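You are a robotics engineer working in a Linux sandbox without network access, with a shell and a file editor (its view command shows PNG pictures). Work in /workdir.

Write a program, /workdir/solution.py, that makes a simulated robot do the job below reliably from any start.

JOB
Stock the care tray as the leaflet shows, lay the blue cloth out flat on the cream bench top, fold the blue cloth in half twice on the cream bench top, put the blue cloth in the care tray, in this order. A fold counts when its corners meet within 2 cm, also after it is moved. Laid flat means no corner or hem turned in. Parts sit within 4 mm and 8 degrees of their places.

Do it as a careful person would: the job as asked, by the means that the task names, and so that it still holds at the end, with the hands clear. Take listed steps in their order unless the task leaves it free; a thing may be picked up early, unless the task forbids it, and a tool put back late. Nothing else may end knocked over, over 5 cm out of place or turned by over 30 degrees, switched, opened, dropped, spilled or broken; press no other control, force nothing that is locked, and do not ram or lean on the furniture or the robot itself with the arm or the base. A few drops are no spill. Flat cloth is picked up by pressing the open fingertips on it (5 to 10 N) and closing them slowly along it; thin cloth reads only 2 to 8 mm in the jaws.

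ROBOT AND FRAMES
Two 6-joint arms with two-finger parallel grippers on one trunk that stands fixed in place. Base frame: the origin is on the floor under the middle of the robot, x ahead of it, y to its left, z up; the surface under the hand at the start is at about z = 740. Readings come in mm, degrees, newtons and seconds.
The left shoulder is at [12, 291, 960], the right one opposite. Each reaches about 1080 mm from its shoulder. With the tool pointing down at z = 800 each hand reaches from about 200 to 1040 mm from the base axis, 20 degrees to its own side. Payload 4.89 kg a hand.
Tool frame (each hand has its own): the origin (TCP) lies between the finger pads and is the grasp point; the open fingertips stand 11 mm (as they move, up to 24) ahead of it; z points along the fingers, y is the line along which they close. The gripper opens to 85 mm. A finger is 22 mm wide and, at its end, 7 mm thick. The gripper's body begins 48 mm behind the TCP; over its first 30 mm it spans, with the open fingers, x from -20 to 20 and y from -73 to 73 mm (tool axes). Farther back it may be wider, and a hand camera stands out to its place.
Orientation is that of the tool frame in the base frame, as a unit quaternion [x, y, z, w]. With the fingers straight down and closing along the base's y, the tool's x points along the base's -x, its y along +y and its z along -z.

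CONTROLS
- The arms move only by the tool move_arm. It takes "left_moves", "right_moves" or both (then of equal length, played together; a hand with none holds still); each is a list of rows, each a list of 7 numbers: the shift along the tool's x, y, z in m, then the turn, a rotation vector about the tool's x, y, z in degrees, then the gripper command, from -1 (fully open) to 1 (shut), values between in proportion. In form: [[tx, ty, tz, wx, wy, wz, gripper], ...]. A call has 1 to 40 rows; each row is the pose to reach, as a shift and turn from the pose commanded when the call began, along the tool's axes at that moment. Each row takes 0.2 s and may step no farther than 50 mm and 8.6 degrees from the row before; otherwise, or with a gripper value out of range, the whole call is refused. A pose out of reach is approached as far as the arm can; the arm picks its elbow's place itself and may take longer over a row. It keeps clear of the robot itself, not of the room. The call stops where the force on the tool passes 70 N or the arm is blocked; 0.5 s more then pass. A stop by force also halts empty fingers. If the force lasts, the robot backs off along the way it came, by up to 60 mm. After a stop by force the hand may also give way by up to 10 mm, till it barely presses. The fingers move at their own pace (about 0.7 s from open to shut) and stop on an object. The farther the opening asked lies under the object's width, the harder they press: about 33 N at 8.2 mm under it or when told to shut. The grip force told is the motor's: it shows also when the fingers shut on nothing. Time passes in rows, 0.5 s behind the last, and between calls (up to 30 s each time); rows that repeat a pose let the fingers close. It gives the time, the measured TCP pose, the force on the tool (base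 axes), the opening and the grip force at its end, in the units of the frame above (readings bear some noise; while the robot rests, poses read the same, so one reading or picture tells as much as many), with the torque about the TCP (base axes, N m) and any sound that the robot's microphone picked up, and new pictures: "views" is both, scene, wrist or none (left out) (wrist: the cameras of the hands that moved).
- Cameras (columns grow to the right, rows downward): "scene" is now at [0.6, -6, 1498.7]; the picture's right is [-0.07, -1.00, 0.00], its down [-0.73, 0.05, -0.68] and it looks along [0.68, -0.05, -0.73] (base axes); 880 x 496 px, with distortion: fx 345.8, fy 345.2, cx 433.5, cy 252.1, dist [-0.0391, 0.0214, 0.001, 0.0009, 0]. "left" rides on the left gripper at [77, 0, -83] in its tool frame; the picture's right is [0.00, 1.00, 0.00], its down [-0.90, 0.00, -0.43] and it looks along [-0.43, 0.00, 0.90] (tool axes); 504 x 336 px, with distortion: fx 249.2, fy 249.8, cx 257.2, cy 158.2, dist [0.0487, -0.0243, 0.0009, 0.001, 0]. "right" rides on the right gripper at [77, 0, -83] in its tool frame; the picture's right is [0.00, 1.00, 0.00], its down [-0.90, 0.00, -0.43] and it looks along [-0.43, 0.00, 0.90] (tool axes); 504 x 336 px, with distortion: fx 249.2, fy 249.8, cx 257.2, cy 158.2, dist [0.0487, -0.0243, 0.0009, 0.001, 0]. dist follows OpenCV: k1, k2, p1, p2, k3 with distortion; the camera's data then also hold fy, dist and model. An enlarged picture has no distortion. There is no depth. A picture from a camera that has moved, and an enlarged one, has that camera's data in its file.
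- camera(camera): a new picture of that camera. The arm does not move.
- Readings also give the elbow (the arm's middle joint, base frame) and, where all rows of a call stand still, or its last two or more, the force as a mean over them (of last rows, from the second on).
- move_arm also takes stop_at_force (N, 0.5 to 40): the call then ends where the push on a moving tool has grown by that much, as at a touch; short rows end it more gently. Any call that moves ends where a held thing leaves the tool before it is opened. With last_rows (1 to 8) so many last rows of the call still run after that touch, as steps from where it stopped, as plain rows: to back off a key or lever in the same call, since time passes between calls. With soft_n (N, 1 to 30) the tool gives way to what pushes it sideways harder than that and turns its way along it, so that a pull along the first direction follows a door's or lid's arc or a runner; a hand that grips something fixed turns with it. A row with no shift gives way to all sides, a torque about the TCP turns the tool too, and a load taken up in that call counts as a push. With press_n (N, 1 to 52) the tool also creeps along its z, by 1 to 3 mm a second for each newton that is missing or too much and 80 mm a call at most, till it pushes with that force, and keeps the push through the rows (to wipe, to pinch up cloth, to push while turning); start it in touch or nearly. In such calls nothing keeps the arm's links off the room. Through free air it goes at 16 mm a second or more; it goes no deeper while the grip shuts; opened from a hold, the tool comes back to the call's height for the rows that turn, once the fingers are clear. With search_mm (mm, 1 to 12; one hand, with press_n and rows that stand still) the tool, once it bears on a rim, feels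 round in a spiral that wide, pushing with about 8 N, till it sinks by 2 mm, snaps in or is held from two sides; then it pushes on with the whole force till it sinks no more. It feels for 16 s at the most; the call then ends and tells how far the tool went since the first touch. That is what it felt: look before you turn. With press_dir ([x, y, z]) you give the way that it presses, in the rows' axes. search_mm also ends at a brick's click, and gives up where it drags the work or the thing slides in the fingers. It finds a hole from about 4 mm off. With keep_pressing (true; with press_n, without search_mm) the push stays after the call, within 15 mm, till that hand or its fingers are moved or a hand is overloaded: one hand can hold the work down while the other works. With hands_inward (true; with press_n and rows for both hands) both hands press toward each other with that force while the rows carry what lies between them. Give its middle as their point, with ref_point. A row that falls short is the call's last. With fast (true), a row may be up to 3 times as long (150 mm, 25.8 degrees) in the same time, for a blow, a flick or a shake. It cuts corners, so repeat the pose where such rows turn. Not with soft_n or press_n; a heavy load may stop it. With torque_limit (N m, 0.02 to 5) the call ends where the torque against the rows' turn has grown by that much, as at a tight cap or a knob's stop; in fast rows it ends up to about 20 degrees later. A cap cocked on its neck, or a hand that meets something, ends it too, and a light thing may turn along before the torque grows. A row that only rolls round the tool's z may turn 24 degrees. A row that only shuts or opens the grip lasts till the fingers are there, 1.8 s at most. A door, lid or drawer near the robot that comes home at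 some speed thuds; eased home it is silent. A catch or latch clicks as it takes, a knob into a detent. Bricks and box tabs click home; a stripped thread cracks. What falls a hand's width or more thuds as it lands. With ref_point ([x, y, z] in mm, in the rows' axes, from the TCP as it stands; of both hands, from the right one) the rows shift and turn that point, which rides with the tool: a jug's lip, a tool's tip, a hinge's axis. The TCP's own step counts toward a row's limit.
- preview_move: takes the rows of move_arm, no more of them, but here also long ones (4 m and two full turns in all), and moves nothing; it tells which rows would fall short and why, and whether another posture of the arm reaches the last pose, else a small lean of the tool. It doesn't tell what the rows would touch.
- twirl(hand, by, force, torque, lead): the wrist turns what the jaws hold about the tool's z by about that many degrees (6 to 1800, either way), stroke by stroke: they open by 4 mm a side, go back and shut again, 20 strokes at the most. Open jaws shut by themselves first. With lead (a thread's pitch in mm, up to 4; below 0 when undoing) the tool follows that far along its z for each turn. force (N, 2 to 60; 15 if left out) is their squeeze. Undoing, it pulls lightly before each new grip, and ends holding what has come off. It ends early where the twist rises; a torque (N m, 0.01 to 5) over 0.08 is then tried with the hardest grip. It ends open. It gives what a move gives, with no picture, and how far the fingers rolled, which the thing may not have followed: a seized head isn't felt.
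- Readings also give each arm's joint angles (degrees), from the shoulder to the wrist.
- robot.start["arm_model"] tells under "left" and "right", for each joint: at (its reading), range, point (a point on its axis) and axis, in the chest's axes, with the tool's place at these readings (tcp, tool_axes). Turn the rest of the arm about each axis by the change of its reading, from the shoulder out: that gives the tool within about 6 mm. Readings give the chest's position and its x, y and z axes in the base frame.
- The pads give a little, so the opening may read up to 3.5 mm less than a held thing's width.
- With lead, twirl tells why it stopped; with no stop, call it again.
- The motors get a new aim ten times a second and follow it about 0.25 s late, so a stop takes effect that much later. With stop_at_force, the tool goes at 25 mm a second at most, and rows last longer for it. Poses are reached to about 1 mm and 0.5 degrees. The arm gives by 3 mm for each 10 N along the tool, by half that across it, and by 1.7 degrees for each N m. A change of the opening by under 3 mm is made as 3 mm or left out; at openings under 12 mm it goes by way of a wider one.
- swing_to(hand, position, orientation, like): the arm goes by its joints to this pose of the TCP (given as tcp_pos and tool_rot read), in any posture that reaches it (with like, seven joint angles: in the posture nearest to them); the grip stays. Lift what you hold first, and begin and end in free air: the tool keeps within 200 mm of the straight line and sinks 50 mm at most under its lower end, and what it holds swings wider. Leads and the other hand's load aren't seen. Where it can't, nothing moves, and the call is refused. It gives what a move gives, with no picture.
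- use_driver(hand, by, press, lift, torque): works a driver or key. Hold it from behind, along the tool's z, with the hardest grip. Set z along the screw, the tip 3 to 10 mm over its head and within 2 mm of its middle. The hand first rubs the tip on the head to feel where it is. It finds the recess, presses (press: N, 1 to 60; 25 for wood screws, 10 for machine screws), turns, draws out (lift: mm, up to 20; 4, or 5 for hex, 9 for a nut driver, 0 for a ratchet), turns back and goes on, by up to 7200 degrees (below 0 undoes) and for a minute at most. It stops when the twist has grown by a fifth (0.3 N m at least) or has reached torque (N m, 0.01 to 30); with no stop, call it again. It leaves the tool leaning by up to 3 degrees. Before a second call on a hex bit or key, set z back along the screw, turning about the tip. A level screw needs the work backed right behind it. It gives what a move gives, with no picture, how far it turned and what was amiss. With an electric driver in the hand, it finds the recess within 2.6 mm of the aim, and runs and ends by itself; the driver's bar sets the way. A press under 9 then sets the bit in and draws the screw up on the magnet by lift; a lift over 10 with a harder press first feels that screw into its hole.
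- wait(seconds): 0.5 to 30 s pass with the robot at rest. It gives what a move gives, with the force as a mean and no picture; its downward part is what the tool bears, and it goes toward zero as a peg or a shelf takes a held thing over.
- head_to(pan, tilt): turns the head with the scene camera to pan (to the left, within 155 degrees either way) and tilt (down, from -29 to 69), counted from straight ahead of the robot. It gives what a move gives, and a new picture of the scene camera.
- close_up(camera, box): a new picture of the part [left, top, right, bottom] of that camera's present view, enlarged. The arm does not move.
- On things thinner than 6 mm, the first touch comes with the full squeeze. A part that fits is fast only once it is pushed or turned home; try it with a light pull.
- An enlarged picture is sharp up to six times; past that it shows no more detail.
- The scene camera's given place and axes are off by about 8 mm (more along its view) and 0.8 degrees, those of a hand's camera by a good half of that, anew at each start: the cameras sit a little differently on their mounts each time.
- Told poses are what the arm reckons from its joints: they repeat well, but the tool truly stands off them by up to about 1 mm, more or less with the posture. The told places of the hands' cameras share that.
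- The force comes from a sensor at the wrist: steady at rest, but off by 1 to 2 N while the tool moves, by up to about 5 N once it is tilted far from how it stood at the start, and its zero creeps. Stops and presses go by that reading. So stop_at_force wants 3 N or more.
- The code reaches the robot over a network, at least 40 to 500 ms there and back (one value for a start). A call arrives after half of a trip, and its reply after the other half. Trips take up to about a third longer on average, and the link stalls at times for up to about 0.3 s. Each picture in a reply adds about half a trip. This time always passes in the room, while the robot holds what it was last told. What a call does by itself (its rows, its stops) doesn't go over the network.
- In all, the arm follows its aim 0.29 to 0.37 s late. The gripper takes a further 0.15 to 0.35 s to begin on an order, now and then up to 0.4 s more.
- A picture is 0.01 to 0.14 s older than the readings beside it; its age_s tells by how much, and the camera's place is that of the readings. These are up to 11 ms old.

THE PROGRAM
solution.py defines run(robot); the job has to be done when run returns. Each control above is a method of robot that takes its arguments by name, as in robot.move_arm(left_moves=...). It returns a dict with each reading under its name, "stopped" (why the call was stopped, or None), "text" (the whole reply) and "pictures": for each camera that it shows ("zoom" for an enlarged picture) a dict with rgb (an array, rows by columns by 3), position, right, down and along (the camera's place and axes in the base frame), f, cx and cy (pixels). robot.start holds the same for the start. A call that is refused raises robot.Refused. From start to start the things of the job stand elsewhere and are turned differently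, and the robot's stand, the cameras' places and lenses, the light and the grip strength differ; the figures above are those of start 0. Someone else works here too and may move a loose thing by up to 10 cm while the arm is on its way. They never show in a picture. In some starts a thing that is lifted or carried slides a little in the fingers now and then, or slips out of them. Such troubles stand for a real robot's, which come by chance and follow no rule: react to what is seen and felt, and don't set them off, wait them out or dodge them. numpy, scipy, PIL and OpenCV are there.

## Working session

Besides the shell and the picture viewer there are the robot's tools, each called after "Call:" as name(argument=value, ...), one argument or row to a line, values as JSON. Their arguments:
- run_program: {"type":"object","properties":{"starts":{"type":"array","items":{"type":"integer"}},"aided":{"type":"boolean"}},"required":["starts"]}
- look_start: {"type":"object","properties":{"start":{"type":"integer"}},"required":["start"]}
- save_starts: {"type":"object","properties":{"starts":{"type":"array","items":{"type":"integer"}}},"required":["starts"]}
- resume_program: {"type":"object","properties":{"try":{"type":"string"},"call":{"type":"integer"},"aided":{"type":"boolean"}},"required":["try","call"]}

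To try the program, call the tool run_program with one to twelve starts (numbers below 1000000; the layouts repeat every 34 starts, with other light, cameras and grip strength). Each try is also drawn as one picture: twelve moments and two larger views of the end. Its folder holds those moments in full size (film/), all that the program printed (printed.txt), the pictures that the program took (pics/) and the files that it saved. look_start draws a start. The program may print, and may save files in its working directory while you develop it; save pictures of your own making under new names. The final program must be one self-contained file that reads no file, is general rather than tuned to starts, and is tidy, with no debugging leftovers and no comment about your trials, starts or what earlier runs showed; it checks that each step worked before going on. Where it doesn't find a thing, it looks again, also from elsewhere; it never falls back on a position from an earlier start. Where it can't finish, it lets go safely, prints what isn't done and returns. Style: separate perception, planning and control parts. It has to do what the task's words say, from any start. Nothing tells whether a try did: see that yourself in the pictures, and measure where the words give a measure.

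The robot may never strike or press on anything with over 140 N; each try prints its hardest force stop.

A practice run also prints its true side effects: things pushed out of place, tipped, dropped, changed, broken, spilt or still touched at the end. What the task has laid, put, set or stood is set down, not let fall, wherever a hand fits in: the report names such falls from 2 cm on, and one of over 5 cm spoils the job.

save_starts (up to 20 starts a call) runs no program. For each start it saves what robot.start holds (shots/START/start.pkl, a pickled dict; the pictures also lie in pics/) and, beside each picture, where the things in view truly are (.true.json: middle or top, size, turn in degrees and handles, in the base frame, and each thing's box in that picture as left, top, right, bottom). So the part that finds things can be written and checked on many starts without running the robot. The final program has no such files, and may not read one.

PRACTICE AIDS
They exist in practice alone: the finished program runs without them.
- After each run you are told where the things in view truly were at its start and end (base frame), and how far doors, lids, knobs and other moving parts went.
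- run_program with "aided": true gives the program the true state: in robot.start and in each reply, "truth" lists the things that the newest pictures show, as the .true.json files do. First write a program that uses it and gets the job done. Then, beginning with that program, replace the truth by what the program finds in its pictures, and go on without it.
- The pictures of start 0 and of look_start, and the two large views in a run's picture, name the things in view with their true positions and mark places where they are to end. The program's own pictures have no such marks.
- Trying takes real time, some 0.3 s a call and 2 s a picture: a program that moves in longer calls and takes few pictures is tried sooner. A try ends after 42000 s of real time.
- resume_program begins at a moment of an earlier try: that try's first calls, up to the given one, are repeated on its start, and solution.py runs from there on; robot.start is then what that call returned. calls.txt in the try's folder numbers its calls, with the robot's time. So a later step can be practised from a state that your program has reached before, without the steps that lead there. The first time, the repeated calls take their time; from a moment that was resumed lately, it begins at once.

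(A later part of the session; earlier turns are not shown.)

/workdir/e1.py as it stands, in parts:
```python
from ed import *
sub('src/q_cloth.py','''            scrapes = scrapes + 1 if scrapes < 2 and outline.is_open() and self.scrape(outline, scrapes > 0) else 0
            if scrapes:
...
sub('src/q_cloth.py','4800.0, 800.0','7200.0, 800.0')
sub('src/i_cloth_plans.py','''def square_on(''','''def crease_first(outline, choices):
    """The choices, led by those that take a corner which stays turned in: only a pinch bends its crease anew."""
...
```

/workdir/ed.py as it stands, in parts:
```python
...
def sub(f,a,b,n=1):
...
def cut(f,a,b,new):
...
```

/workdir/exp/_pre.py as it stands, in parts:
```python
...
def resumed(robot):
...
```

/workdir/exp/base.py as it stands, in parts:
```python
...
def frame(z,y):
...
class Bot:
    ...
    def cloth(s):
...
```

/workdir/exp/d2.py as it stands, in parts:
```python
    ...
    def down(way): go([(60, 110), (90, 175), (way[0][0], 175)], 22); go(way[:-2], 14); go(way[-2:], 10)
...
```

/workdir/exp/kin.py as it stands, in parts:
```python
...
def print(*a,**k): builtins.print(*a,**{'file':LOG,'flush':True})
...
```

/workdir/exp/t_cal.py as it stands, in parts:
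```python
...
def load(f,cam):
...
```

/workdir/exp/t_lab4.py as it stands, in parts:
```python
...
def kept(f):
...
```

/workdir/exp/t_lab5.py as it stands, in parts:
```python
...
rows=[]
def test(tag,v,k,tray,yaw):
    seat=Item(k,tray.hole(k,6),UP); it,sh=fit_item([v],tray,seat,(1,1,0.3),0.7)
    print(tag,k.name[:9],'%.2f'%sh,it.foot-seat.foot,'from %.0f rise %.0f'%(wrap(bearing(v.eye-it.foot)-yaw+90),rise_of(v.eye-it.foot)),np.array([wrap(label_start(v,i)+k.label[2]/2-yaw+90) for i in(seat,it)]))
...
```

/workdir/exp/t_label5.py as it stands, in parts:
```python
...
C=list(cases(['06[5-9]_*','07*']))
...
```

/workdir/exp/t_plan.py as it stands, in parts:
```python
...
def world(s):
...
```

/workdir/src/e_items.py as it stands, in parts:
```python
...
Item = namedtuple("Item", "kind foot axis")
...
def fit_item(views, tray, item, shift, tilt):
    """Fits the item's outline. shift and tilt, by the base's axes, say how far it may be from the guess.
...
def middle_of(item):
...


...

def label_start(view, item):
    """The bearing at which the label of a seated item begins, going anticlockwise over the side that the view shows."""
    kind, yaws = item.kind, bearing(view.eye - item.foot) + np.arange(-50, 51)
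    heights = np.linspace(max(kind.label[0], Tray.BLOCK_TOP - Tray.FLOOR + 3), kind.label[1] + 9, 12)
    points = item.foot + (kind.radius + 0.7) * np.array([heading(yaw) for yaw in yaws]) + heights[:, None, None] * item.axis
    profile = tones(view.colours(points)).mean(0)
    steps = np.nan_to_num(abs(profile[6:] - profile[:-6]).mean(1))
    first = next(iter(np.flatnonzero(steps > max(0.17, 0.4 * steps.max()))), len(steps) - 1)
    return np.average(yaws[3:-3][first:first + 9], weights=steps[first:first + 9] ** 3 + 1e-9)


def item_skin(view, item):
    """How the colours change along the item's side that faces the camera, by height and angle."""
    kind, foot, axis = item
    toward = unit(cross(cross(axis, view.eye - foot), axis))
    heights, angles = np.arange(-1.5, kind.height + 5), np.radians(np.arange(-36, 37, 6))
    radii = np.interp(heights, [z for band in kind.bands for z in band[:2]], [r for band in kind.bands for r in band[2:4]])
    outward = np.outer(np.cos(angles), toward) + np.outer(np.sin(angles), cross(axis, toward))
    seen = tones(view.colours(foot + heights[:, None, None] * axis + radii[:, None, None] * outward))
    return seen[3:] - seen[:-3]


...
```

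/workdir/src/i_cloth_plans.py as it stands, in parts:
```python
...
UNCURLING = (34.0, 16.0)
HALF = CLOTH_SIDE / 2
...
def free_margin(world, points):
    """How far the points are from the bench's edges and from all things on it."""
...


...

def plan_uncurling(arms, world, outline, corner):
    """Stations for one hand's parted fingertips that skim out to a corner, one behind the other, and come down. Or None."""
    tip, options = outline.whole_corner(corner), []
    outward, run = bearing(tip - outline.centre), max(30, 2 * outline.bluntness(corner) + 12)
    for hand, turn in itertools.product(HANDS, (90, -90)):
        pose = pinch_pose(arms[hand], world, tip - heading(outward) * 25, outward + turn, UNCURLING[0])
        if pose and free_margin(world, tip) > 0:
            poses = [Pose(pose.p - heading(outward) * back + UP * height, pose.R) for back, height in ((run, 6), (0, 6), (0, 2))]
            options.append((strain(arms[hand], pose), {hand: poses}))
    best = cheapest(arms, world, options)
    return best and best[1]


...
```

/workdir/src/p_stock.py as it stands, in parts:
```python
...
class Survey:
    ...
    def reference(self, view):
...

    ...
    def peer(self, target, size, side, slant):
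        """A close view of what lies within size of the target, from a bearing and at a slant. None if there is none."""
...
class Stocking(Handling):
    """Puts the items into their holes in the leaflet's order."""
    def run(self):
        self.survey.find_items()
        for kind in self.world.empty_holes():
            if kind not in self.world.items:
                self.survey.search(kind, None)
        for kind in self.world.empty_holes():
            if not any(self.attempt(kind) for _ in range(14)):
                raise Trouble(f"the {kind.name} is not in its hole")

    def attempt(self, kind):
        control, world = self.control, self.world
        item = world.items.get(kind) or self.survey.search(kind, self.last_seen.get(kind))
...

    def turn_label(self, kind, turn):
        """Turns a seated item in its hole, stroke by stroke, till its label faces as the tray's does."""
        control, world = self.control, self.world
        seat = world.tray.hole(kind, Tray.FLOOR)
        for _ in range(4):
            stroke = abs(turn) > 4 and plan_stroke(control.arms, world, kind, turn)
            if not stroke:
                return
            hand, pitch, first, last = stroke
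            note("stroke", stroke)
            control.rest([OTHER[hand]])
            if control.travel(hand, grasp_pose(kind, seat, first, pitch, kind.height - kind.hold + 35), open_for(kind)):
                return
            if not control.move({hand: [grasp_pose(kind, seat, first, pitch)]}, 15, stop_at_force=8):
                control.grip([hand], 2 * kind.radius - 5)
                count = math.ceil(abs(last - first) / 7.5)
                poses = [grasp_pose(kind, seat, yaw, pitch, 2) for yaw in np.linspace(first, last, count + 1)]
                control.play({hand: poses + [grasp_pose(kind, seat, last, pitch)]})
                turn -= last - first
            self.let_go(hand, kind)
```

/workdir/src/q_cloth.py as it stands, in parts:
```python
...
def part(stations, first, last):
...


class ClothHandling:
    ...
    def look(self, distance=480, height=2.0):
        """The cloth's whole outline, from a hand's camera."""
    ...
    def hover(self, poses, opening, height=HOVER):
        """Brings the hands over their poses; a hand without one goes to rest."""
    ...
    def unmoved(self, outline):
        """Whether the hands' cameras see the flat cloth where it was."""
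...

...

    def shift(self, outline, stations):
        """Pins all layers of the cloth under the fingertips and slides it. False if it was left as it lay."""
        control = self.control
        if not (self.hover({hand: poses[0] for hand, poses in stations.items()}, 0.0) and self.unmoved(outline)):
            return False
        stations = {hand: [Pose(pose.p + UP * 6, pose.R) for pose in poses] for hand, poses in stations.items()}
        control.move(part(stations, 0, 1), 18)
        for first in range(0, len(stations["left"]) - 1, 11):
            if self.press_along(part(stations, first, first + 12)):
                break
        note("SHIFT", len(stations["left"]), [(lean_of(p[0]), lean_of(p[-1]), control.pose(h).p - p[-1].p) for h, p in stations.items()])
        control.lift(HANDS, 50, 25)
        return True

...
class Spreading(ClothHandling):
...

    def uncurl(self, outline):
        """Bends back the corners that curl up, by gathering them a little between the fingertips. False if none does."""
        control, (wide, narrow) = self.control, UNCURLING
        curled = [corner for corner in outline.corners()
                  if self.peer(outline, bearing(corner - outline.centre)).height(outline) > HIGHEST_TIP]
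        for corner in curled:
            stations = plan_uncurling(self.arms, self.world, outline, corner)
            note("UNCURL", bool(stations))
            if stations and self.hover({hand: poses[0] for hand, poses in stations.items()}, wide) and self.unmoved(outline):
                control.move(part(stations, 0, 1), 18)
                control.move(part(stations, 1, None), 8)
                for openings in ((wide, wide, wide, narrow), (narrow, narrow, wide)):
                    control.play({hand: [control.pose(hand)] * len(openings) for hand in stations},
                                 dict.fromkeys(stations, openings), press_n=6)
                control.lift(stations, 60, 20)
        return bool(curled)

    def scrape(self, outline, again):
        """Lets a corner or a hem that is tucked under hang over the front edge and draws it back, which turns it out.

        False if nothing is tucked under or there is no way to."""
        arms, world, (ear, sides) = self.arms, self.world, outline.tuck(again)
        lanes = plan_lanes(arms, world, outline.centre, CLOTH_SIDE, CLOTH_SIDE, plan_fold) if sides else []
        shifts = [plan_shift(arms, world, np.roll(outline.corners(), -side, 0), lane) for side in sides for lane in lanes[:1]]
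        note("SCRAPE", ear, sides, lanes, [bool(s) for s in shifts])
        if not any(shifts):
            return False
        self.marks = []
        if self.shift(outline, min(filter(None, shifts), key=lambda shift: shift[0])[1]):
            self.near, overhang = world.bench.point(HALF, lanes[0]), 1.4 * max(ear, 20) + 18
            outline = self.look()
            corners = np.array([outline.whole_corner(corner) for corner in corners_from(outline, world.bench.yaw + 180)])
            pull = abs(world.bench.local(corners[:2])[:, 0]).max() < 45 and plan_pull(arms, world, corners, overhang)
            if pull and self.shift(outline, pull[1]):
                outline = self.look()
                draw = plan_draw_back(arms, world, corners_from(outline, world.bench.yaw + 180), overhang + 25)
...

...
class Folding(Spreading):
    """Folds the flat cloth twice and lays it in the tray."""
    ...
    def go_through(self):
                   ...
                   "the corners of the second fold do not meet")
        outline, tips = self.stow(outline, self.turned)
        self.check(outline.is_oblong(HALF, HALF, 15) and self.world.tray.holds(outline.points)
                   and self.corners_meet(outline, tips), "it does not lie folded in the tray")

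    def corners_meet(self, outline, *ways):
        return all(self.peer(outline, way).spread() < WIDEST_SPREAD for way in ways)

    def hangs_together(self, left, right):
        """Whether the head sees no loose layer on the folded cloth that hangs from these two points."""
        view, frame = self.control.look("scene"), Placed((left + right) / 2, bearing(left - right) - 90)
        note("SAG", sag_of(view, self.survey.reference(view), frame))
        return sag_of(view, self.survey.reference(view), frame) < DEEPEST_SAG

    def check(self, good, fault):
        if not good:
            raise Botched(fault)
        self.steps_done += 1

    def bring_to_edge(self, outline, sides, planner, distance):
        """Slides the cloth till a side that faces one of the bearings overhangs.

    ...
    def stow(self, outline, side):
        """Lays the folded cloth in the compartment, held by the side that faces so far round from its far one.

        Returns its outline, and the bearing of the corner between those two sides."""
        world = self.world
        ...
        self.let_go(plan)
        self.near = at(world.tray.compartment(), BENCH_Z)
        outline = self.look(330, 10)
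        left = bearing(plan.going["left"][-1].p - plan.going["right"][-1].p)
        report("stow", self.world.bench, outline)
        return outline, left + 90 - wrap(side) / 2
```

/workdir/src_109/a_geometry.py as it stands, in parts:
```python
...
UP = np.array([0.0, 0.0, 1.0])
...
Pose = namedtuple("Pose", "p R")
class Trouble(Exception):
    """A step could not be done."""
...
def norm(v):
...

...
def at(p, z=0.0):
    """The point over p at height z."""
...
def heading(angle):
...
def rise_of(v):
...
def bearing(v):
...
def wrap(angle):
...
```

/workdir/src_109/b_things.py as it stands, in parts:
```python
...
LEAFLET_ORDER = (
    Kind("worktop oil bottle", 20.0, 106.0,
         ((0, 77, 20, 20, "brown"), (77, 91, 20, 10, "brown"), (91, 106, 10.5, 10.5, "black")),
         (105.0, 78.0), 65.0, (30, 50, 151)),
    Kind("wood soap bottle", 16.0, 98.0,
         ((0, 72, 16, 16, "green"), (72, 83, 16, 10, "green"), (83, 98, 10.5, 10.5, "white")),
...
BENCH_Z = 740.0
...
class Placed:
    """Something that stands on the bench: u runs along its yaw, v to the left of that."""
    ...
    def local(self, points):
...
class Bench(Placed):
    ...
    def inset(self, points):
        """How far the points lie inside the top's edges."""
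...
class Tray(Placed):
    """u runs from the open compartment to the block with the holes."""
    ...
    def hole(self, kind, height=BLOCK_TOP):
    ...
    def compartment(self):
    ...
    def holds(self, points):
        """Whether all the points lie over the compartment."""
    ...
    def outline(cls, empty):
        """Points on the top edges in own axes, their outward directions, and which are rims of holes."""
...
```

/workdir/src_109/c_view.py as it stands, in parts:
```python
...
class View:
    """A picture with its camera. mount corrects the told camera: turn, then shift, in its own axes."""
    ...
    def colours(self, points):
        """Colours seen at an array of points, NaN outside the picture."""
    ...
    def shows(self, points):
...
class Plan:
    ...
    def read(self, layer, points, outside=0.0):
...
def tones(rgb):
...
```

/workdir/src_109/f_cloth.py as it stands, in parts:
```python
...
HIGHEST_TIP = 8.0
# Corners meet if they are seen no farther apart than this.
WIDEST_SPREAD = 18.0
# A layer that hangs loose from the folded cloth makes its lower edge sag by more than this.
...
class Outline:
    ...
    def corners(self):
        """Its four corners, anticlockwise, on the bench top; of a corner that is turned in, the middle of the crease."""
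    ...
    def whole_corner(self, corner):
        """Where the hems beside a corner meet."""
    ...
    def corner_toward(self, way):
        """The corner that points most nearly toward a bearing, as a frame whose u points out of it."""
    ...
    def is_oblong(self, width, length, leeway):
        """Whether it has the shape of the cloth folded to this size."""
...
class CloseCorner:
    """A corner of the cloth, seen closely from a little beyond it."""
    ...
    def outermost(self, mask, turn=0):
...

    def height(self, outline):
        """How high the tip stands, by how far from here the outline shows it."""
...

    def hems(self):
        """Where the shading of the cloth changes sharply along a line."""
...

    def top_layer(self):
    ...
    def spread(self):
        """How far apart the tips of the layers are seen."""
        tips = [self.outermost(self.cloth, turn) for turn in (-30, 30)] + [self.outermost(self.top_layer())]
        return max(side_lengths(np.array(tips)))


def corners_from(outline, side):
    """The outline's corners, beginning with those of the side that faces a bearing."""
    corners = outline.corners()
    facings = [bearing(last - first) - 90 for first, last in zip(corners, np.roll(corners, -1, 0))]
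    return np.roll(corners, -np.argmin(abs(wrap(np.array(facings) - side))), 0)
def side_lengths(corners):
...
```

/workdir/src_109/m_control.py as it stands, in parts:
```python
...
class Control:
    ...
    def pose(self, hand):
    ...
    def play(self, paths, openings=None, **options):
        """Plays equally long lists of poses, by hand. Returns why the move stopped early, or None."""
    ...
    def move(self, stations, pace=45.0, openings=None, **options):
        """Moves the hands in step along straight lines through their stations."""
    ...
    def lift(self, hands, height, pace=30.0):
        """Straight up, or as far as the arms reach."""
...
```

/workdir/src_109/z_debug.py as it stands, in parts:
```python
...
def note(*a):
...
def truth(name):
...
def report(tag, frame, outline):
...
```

```bash
cd /workdir && python3 - <<'E'
from ed import *
cut('src/e_items.py','def label_start(view, item):','def item_skin','''def label_start(view, item):
    """The bearing at which the label of a seated item begins, going anticlockwise over the side that the view shows."""
    kind, yaws = item.kind, bearing(view.eye - item.foot) + np.arange(-45, 46)
    heights = np.arange(max(kind.label[0], Tray.BLOCK_TOP - Tray.FLOOR + 1), kind.label[1] + 14)
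    points = item.foot + (kind.radius + 0.7) * np.array([heading(yaw) for yaw in yaws]) + heights[:, None, None] * item.axis
    seen = tones(view.colours(points))
    steps = np.percentile(np.nan_to_num(abs(seen[:, 6:] - seen[:, :-6]).mean(2)), 65, axis=0)
    first = next(iter(np.flatnonzero(steps > 0.17)), len(steps) - 1)
    return np.average(yaws[3:-3][first:first + 10], weights=steps[first:first + 10] ** 3 + 1e-9)


''')
E
grep -n "def item_skin" src/e_items.py; sed -i 's/^def test/_ls=open("src\/e_items.py").read(); exec(_ls[_ls.index("def label_start"):_ls.index("def item_skin")].replace("    return np.av","    print(\\"(%.2f %.2f)\\"%(steps[:max(first-4,1)].max(),steps[first:first+10].max()),end=\\" \\")\\n    return np.av"))\ndef test/' exp/t_lab5.py; python3 exp/t_lab5.py
```

```text
194:def item_skin(view, item):
(0.09 1.27) (0.09 1.27)  worktop o 0.92 [ 0.3 -1.3  0.1] from -75 rise 57 [1.7 0.7]
(0.04 0.89) (0.03 0.89)  wood soap 0.92 [ 0.1 -1.1 -0. ] from -74 rise 57 [3.2 1.1]
(0.06 0.50) (0.04 0.49)  beeswax j 0.88 [ 0.3 -1.6  0.1] from -72 rise 55 [-0.2 -0.9]
(0.93 0.93) (0.63 0.63) 169 worktop o 0.72 [ 0.3 -1.2  0.1] from -34 rise 56 [ 0.7 -0.1]
(0.06 0.71) (0.06 0.71) 169 wood soap 0.97 [ 0.  -0.4 -0. ] from -45 rise 62 [1.5 0.3]
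(0.09 0.41) (0.13 0.46) 169 beeswax j 0.94 [ 0.2 -0.5  0. ] from -63 rise 67 [-0.  0.]
(0.69 0.69) (0.24 0.24) 170 worktop o 0.61 [-0.8 -2.8  0.1] from -34 rise 56 [2.3 2.3]
(0.05 0.57) (0.03 0.55) 170 wood soap 0.89 [ 0.  -0.8  0.1] from -42 rise 62 [3.6 0.7]
(0.07 0.27) (0.06 0.29) 170 beeswax j 0.97 [-0.8 -0.5  0. ] from -61 rise 68 [ 1.7 -0.1]
(0.60 0.60) (0.10 0.17) 171 worktop o 0.59 [-1.  -3.4  0.1] from -34 rise 55 [ 2.  10.3]
(0.06 0.57) (0.06 0.58) 171 wood soap 0.98 [0.4 0.1 0. ] from -52 rise 61 [1.7 1.9]
(0.08 0.31) (0.08 0.32) 171 beeswax j 1.00 [ 0.3 -0.8  0.1] from -61 rise 66 [ 0.4 -0.1]
(0.58 0.58) (0.17 0.17) 172 worktop o 0.69 [ 0.1 -2.5  0.1] from -32 rise 58 [3.2 6.3]
(0.03 0.50) (0.24 0.46) 172 wood soap 0.94 [-1.  -0.5  0.2] from -39 rise 65 [ 3.4 -1.1]
(0.08 0.17) (0.16 0.19) 172 beeswax j 0.61 [ 0.2 -0.4  0. ] from -60 rise 71 [ 3.1 43.2]
(0.08 0.96) (0.09 0.92) 173 worktop o 0.75 [-0.5 -1.5  0. ] from -55 rise 49 [-1.6 -3.8]
(0.05 0.65) (0.05 0.65) 173 wood soap 0.66 [0.2 0.1 0.1] from -61 rise 52 [-0.5 -0.5]
(0.07 0.42) (0.07 0.43) 173 beeswax j 0.82 [ 0.3 -1.4  0.1] from -76 rise 54 [-0.  -0.3]
(0.26 0.26) (0.15 0.05) 174 worktop o 0.64 [-0.2 -2.6  0.1] from -28 rise 60 [ 7.2 89.4]
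(0.03 0.43) (0.11 0.41) 174 wood soap 0.92 [-0.3 -0.6  0.1] from -40 rise 66 [ 1.8 -0.3]
(0.05 0.22) (0.15 0.03) 174 beeswax j 0.52 [-0.4 -1.6  0. ] from -61 rise 72 [ 2.8 55.7]
(0.09 0.75) (0.09 0.75) 175 worktop o 0.77 [0.6 1.4 0. ] from -94 rise 58 [-4.5 -4.1]
(0.05 0.35) (0.07 0.35) 175 wood soap 0.92 [-0.2  0.4  0. ] from -111 rise 57 [-4.9 -2.3]
(0.05 0.05) (0.09 0.07) 175 beeswax j 0.70 [1.2 3.2 0.2] from -126 rise 53 [-9.3 -9.1]
(0.32 0.32) (0.16 0.05) 176 worktop o 0.69 [ 0.5 -1.8  0. ] from -29 rise 57 [ 5.6 88.3]
(0.18 0.49) (0.21 0.48) 176 wood soap 0.95 [ 0.  -0.1  0.2] from -38 rise 63 [0.8 0.5]
(0.03 0.27) (0.05 0.29) 176 beeswax j 0.88 [-1.1 -0.5  0. ] from -56 rise 69 [ 2.8 -0.5]
(0.79 0.96) (0.40 0.40) 177 worktop o 0.73 [-0.7 -3.2  0.1] from -36 rise 55 [ 0.4 -1.9]
(0.05 0.72) (0.04 0.70) 177 wood soap 0.94 [-0.5 -0.2  0. ] from -45 rise 60 [1.8 0.7]
(0.09 0.50) (0.09 0.52) 177 beeswax j 0.94 [ 0.  -0.5  0. ] from -65 rise 65 [1.2 0.6]
(0.52 0.62) (0.23 0.23) 178 worktop o 0.58 [-0.8 -3.5  0.2] from -34 rise 56 [3.5 1.4]
(0.02 0.48) (0.03 0.48) 178 wood soap 0.98 [0.1 0.1 0.1] from -44 rise 62 [-1.8 -0.8]
(0.08 0.23) (0.08 0.22) 178 beeswax j 0.94 [-0.4  0.7  0.1] from -62 rise 67 [ 0.4 -0.2]
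(0.28 0.28) (0.23 0.23) 179 worktop o 0.61 [ 0.3 -1.6  0.1] from -34 rise 57 [0.4 0.8]
(0.06 0.43) (0.04 0.44) 179 wood soap 0.94 [0.1 0.1 0.1] from -42 rise 62 [-0.6 -0.1]
(0.04 0.22) (0.04 0.21) 179 beeswax j 0.97 [0.2 0.2 0. ] from -60 rise 68 [0.2 0.9]
(0.56 0.56) (0.17 0.05) 180 worktop o 0.59 [ 0.1 -2.9  0.1] from -32 rise 57 [ 3.4 85. ]
(0.03 0.46) (0.07 0.45) 180 wood soap 0.95 [-0.3 -0.4  0.1] from -42 rise 63 [ 0.9 -1.2]
(0.04 0.22) (0.04 0.20) 180 beeswax j 0.94 [ 0.2 -0.9  0. ] from -61 rise 69 [-0.7 -0.8]
```

```bash
cd /workdir && python3 - <<'E'
from ed import *
sub('src/e_items.py','''    first = next(iter(np.flatnonzero(steps > 0.17)), len(steps) - 1)
    return np.average(yaws[3:-3][first:first + 10], weights=steps[first:first + 10] ** 3 + 1e-9)
''','''    if steps.max() <= 0.2:
        return None
    first = np.argmax(steps > 0.2)
    return np.average(yaws[3:-3][first:first + 10], weights=steps[first:first + 10] ** 3)
''')
sub('src/e_items.py','''"""The bearing at which the label of a seated item begins, going anticlockwise over the side that the view shows."""''','''"""The bearing at which a seated item's label begins, going anticlockwise over the side in view. None if that is bare."""''')
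sub('src/p_stock.py','''                raise Trouble(f"the {kind.name} is not in its hole")
''','''                raise Trouble(f"the {kind.name} is not in its hole")
            if kind.label and not self.face_label(kind):
                print(f"The label of the {kind.name} was not seen to face as the leaflet shows.")
''')
sub('src/p_stock.py','''    def turn_label(self, kind, turn):
        """Turns a seated item in its hole, stroke by stroke, till its label faces as the tray's does."""
''','''    def face_label(self, kind):
        """Looks at a seated item from the side, and turns it till its label faces as the tray's does. True if it then does."""
        tray = self.world.tray
        seated, wanted = Item(kind, tray.hole(kind, Tray.FLOOR), UP), tray.yaw - 90 - kind.label[2] / 2
        for _ in range(4):
            view = self.survey.peer(middle_of(seated), 60, wanted, 0.8)
            item, share = fit_item([view], tray, seated, (1, 1, 0.3), 0.7) if view else (None, 0.0)
            start = label_start(view, item) if share > 0.55 else None
            t = truth(kind.name); note("FACE", kind.name, share, start and wrap(start - wanted), t and wrap(t["yaw"] - tray.yaw))
            if start is None or abs(wrap(wanted - start)) < 4.5:
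                return start is not None
            self.turn_label(kind, wrap(wanted - start))
        return False

    def turn_label(self, kind, turn):
        """Turns a seated item in its hole, stroke by stroke."""
''')
cut('src/f_cloth.py','    def height(self, outline):','    def hems','''    def raised(self, mask, view, points):
        """Where the tip of a part is in space, if it is the outermost of the points at which another view shows the cloth."""
        tip = self.outermost(mask)
        tips = self.frame.local(tip)[0], self.frame.local(points)[:, 0].max()
        eyes = self.frame.local(np.array([self.view.eye, view.eye]))
        slopes = (tips - eyes[:, 0]) / eyes[:, 2]
        return tip + (self.view.eye - tip) / eyes[0, 2] * (tips[1] - tips[0]) / max(slopes[1] - slopes[0], 0.3)

    def height(self, outline):
        """How high the tip stands, by how far from here the outline shows it."""
        return self.frame.local(self.raised(self.cloth, outline.view, outline.points))[2]

''')
sub('src/f_cloth.py','''        return max(side_lengths(np.array(tips)))
''','''        return max(side_lengths(np.array(tips)))

    def gape(self, behind):
        """How far the top layer's tip, which may curl up, is from the lowest ones. behind: this corner seen from over the cloth."""
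        top = self.raised(self.top_layer(), behind.view, behind.outermost(behind.cloth)[None])
        return max(norm(top - self.outermost(self.cloth, turn) + UP * 3) for turn in (-30, 30))
''')
E
cat > exp/t_gape.py <<'E'
exec(open('/workdir/exp/t_lab4.py').read())
for R in sys.argv[1:]:
  for f in sorted(glob.glob('runs/%s/sl_*.pkl'%R)):
    v,ref,(c,yaw,C,pk)=kept(f); fr=Placed(c,yaw); b=CloseCorner(v,ref,fr)
    _,_,_,_,ref2,rgb,d=pickle.load(open('runs/%s/peer_%02d.pkl'%(R,pk),'rb')); v2=View.__new__(View); vars(v2).update(d); v2.rgb=rgb.astype(np.float32); a=CloseCorner(v2,ref2,fr)
    print(f,fr.local(a.raised(a.top_layer(),b.view,b.outermost(b.cloth)[None])),'true',fr.local(C[np.argmax(C[:,2])]),'gape %.1f spread %.1f true %.1f'%(a.gape(b),a.spread(),np.linalg.norm(C[:,None]-C,axis=2).max()))
E
python3 exp/t_gape.py 112_start180
```

```text
runs/112_start180/sl_01.pkl [-8.6 -0.6 15.4] true [-9.1 -2.2 16. ] gape 20.4 spread 14.2 true 20.9
runs/112_start180/sl_02.pkl [-4.4 -0.3 27.6] true [-9.1 -2.2 16. ] gape 31.0 spread 14.2 true 20.9
runs/112_start180/sl_03.pkl [-5.4 -2.2  9.9] true [-6.4 -2.6 10. ] gape 14.0 spread 8.5 true 15.1
runs/112_start180/sl_04.pkl [-3.5 -2.8  9.5] true [-4.5 -2.6 10. ] gape 13.3 spread 7.4 true 15.8
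```

```bash
cd /workdir && python3 - <<'E'
from ed import *
sub('src/i_cloth_plans.py','''def plan_uncurling(arms, world, outline, corner):
    """Stations for one hand's parted fingertips that skim out to a corner, one behind the other, and come down. Or None."""
    tip, options = outline.whole_corner(corner), []''','''def plan_uncurling(arms, world, outline, corner):
    """Stations for one hand's parted fingertips that skim out to a corner, one behind the other, and come down. Or None."""
    tip, options = at(outline.whole_corner(corner), outline.centre[2]), []''')
sub('src/i_cloth_plans.py','''        if pose and free_margin(world, tip) > 0:
            poses = [Pose(pose.p - heading(outward) * back + UP * height, pose.R) for back, height in ((run, 6), (0, 6), (0, 2))]''','''        if pose and world.bench.inset(tip) > 0:
            poses = [Pose(pose.p - heading(outward) * back + UP * height, pose.R) for back, height in ((run, 4), (0, 4), (0, 0))]''')
cut('src/q_cloth.py','    def uncurl(self, outline):','    def scrape','''    def uncurl(self, outline):
        """Bends back the corners that curl up. False if none does."""
        curled = [corner for corner in outline.corners()
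                  if self.peer(outline, bearing(corner - outline.centre)).height(outline) > HIGHEST_TIP]
        for corner in curled:
            self.bend_back(outline, corner)
        return bool(curled)

''')
sub('src/q_cloth.py','''    def shift(self, outline, stations):''','''    def bend_back(self, outline, corner):
        """Takes the curl out of a corner, by gathering it a little between the fingertips and smoothing it out again."""
        control, (wide, narrow) = self.control, UNCURLING
        stations = plan_uncurling(self.arms, self.world, outline, corner)
        note("UNCURL", bool(stations))
        if stations and self.hover({hand: poses[0] for hand, poses in stations.items()}, wide) and self.unmoved(outline):
            control.move(part(stations, 0, 1), 18)
            control.move(part(stations, 1, None), 8)
            for openings in ((wide, wide, wide, narrow), (narrow, narrow, wide)):
                control.play({hand: [control.pose(hand)] * len(openings) for hand in stations},
                             dict.fromkeys(stations, openings), press_n=6)
            control.lift(stations, 60, 20)

    def shift(self, outline, stations):''')
sub('src/q_cloth.py','''        outline, tips = self.stow(outline, self.turned)
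        self.check(outline.is_oblong(HALF, HALF, 15) and self.world.tray.holds(outline.points)
                   and self.corners_meet(outline, tips), "it does not lie folded in the tray")
''','''        tips = self.stow(outline, self.turned)
        outline, gap = self.look_in_tray(tips)
        if NEAT_SPREAD < gap < 2 * WIDEST_SPREAD:
            self.bend_back(outline, outline.corner_toward(tips).centre)
            outline, gap = self.look_in_tray(tips)
        self.check(gap < WIDEST_SPREAD, "it does not lie folded in the tray")

    def look_in_tray(self, way):
        """The stowed cloth's outline, and how far apart its tips are at the corner that points toward a bearing."""
        self.near = at(self.world.tray.compartment(), BENCH_Z)
        outline = self.look(330, Tray.FLOOR + 4)
        report("stow", self.world.bench, outline)
        if not (outline.is_oblong(HALF, HALF, 15) and self.world.tray.holds(outline.points)):
            return outline, math.inf
        corner = self.peer(outline, way)
        view = self.survey.peer(corner.frame.centre, 42, corner.frame.yaw + 180, 0.85)
        gape = corner.gape(CloseCorner(view, self.survey.reference(view), corner.frame)) if view else 0.0
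        note("GAPE", gape, corner.spread(), view and (wrap(bearing(view.eye - corner.frame.centre) - corner.frame.yaw), rise_of(view.eye - corner.frame.centre)))
        return outline, max(corner.spread(), gape)
''')
sub('src/q_cloth.py','''        self.near = at(world.tray.compartment(), BENCH_Z)
        outline = self.look(330, 10)
        left = bearing(plan.going["left"][-1].p - plan.going["right"][-1].p)
        report("stow", self.world.bench, outline)
        return outline, left + 90 - wrap(side) / 2''','''        return bearing(plan.going["left"][-1].p - plan.going["right"][-1].p) + 90 - wrap(side) / 2''')
sub('src/q_cloth.py','''        Returns its outline, and the bearing of the corner between those two sides."""''','''        Returns the bearing of the corner between those two sides."""''')
sub('src/f_cloth.py','''# Corners meet if they are seen no farther apart than this.
WIDEST_SPREAD = 18.0''','''# How far apart corners may be seen that meet neatly, and corners that still meet.
NEAT_SPREAD, WIDEST_SPREAD = 14.0, 18.0''')
E
grep -n "self.look(" src/q_cloth.py | grep "," ; cat > exp/u10.py <<'E'
def run(robot):
    try:
        control, survey = resumed(robot); w = control.world; f = Folding(control, survey); f.steps_done = 3; s = Stocking(control, survey)
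        tips = bearing(own().mean(0) - w.tray.compartment())
        o, gap = f.look_in_tray(tips); fr = o.corner_toward(tips); note("STATE", fr.local(own()).round())
        f.bend_back(o, fr.centre)
        o, gap = f.look_in_tray(tips); note("STATE", fr.local(own()).round())
        for kind, by in zip(LEAFLET_ORDER[:3], (-25, 9, -10)):
            s.turn_label(kind, by); note("faced", s.face_label(kind))
        o, gap = f.look_in_tray(tips); note("STATE", fr.local(own()).round())
    except Exception:
        note(traceback.format_exc())
E
./res.sh u10 109_start180
```

```text
399:        outline = self.look(330, Tray.FLOOR + 4)
461:            outline, sides = self.look(distance), [self.world.bench.yaw + 180]
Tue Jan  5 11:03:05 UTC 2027
```

Call:
resume_program(
  try="109_start180",
  call=726,
  aided=true,
)

```text
start 180: the program ran to its end; ended at 1396 s after 96 calls; force stops 0; side effects: none; picture: runs/113_start180/film.png
truly, at the start (base frame, mm): care tray middle [647.0, -115.0, 760.0], turned -86.0 degrees; worktop oil bottle middle [798.0, -370.0, 793.0], turned -179.0 degrees; wood soap bottle middle [849.0, -128.0, 789.0], turned 134.0 degrees; beeswax jar middle [635.0, -391.0, 766.0], turned -161.0 degrees; touch-up stick middle [869.0, -188.0, 775.0], turned -147.0 degrees; touch-up pen middle [809.0, -35.0, 776.0], turned -96.0 degrees; blue cloth middle [681.0, 215.0, 757.0], its own corners [[636.0, 325.0, 741.0], [649.0, 232.0, 746.0], [786.0, 138.0, 741.0], [610.0, 160.0, 741.0]], 25% lying open; cream bench top top [880.0, 50.0, 740.0], turned -90.0 degrees; care tray top [644.0, -70.0, 746.0], turned -86.0 degrees
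truly, at the end (base frame, mm): care tray middle [647.0, -115.0, 760.0], turned -86.0 degrees; worktop oil bottle middle [732.0, -214.0, 799.0], turned -87.0 degrees; wood soap bottle middle [680.0, -217.0, 795.0], turned -86.0 degrees; beeswax jar middle [624.0, -221.0, 772.0], turned -86.0 degrees; touch-up stick middle [566.0, -201.0, 781.0], turned -177.0 degrees; touch-up pen middle [569.0, -251.0, 782.0], turned -76.0 degrees; blue cloth middle [635.0, -72.0, 749.0], its own corners [[571.0, -137.0, 760.0], [566.0, -144.0, 747.0], [568.0, -142.0, 748.0], [577.0, -146.0, 748.0]], 25% lying open; cream bench top top [880.0, 50.0, 740.0], turned -90.0 degrees; care tray top [644.0, -69.0, 746.0], turned -86.0 degrees; care kit leaflet middle [1067.0, -100.0, 873.0], turned -106.0 degrees
```

```bash
cd /workdir && python3 final.py use >/dev/null; R=$(ls -d runs/*_start180 | tail -1); echo $R; cat $R/log.txt | cut -c1-200
```

```text
runs/113_start180
 1260 #5 TRUE 0.25 [[572.,-136.,766.],[567.,-143.,747.],[570.,-142.,753.],[576.,-146.,753.]]
 1260 #5 edge 26 [482.,-68.1,740.] 0.00
 1260 #5 GAP stow 21 [1,2,3,0] [[3.,1.,6.],[9.,-3.,6.],[5.,7.,19.]] sil [145.,148.,145.,151.] [141.,146.,143.,148.] 3.01
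 1263 #8 PEER3 (11 21) 14 
 1270 #12 GAPE 20.7 14.5 (177.5 51.0)
 1270 #12 STATE [[-9.,-2.,16.],[-1.,-1.,-3.],[-3.,1.,3.],[-4.,8.,3.]]
 1270 #12 UNCURL True
 1272 #15 agrees 0 151
 1288 #24 TRUE 0.25 [[571.,-137.,760.],[566.,-144.,747.],[569.,-142.,748.],[577.,-146.,748.]]
 1288 #24 tray wrong 2
 1288 #24 edge 27 [479.9,-70.,740.] 0.02
 1288 #24 GAP stow 16 [1,2,3,0] [[3.,2.,1.],[11.,-2.,1.],[5.,7.,13.]] sil [146.,149.,144.,150.] [142.,145.,142.,149.] 1.69
 1291 #27 PEER3 (11 16) 13 
 1298 #31 GAPE 15.7 12.6 (177.9 49.9)
 1298 #31 STATE [[-8.,-2.,10.],[1.,-1.,-3.],[-3.,0.,-2.],[-5.,9.,-2.]]
 1298 #31 stroke (right 0 32.0 7.01)
 1313 #35 BUMP worktop oil bottle since 34 [-1.,2.,0.] 0.00
 1314 #36 BUMP worktop oil bottle since 35 [0.,-2.,0.] -25.0
 1319 #41 FACE worktop oil bottle 0.86 -23.4 -25.0
 1319 #41 stroke (right 0 7.01 30.4)
 1326 #44 BUMP worktop oil bottle since 43 [0.,2.,0.] 1.00
 1328 #45 BUMP worktop oil bottle since 44 [1.,-1.,0.] 23.0
 1333 #50 FACE worktop oil bottle 0.92 -0.24 -1.00
 1333 #50 faced True
 1333 #50 stroke (right 0 13.0 22.0)
 1341 #54 BUMP wood soap bottle since 53 [0.,0.,0.] 9.00
 1346 #59 FACE wood soap bottle 0.88 9.81 10.0
 1346 #59 stroke (right 0 23.0 13.2)
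 1355 #63 BUMP wood soap bottle since 62 [0.,0.,0.] -10.0
 1359 #68 FACE wood soap bottle 0.94 -0.10 0.00
 1359 #68 faced True
 1359 #68 stroke (right 0 24.4 14.4)
 1367 #72 BUMP beeswax jar since 71 [0.,1.,0.] -10.0
 1371 #77 FACE beeswax jar 0.94 -9.69 -10.0
 1371 #77 stroke (right 0 14.4 24.1)
 1378 #81 BUMP beeswax jar since 80 [1.,1.,0.] 10.0
 1383 #86 FACE beeswax jar 0.85 -0.84 0.00
 1383 #86 faced True
 1385 #89 TRUE 0.25 [[571.,-137.,760.],[566.,-144.,747.],[568.,-142.,748.],[577.,-146.,748.]]
 1385 #89 tray wrong 1
 1385 #89 edge 26 [479.7,-70.,740.] 0.01
 1385 #89 GAP stow 16 [1,2,3,0] [[2.,2.,1.],[11.,-2.,1.],[5.,7.,13.]] sil [146.,148.,144.,150.] [142.,145.,142.,149.] 2.03
 1388 #92 PEER3 (11 16) 13 
 1396 #96 GAPE 15.7 12.6 (178.5 50.5)
 1396 #96 STATE [[-8.,-2.,10.],[1.,-1.,-3.],[-2.,-1.,-2.],[-5.,9.,-2.]]
```

```bash
cd /workdir && python3 final.py use; cp -r src src_114; cp solution.py final/solution_114.py; grep -n "note(\|truth\|report\|pickle\|open(" solution.py | grep -v is_open | head; wc -l solution.py
```

```text
unused globals []
hole undefined {'BLOCK_TOP'} unused set()
3275 lines; over 130: 1
3274 solution.py
```

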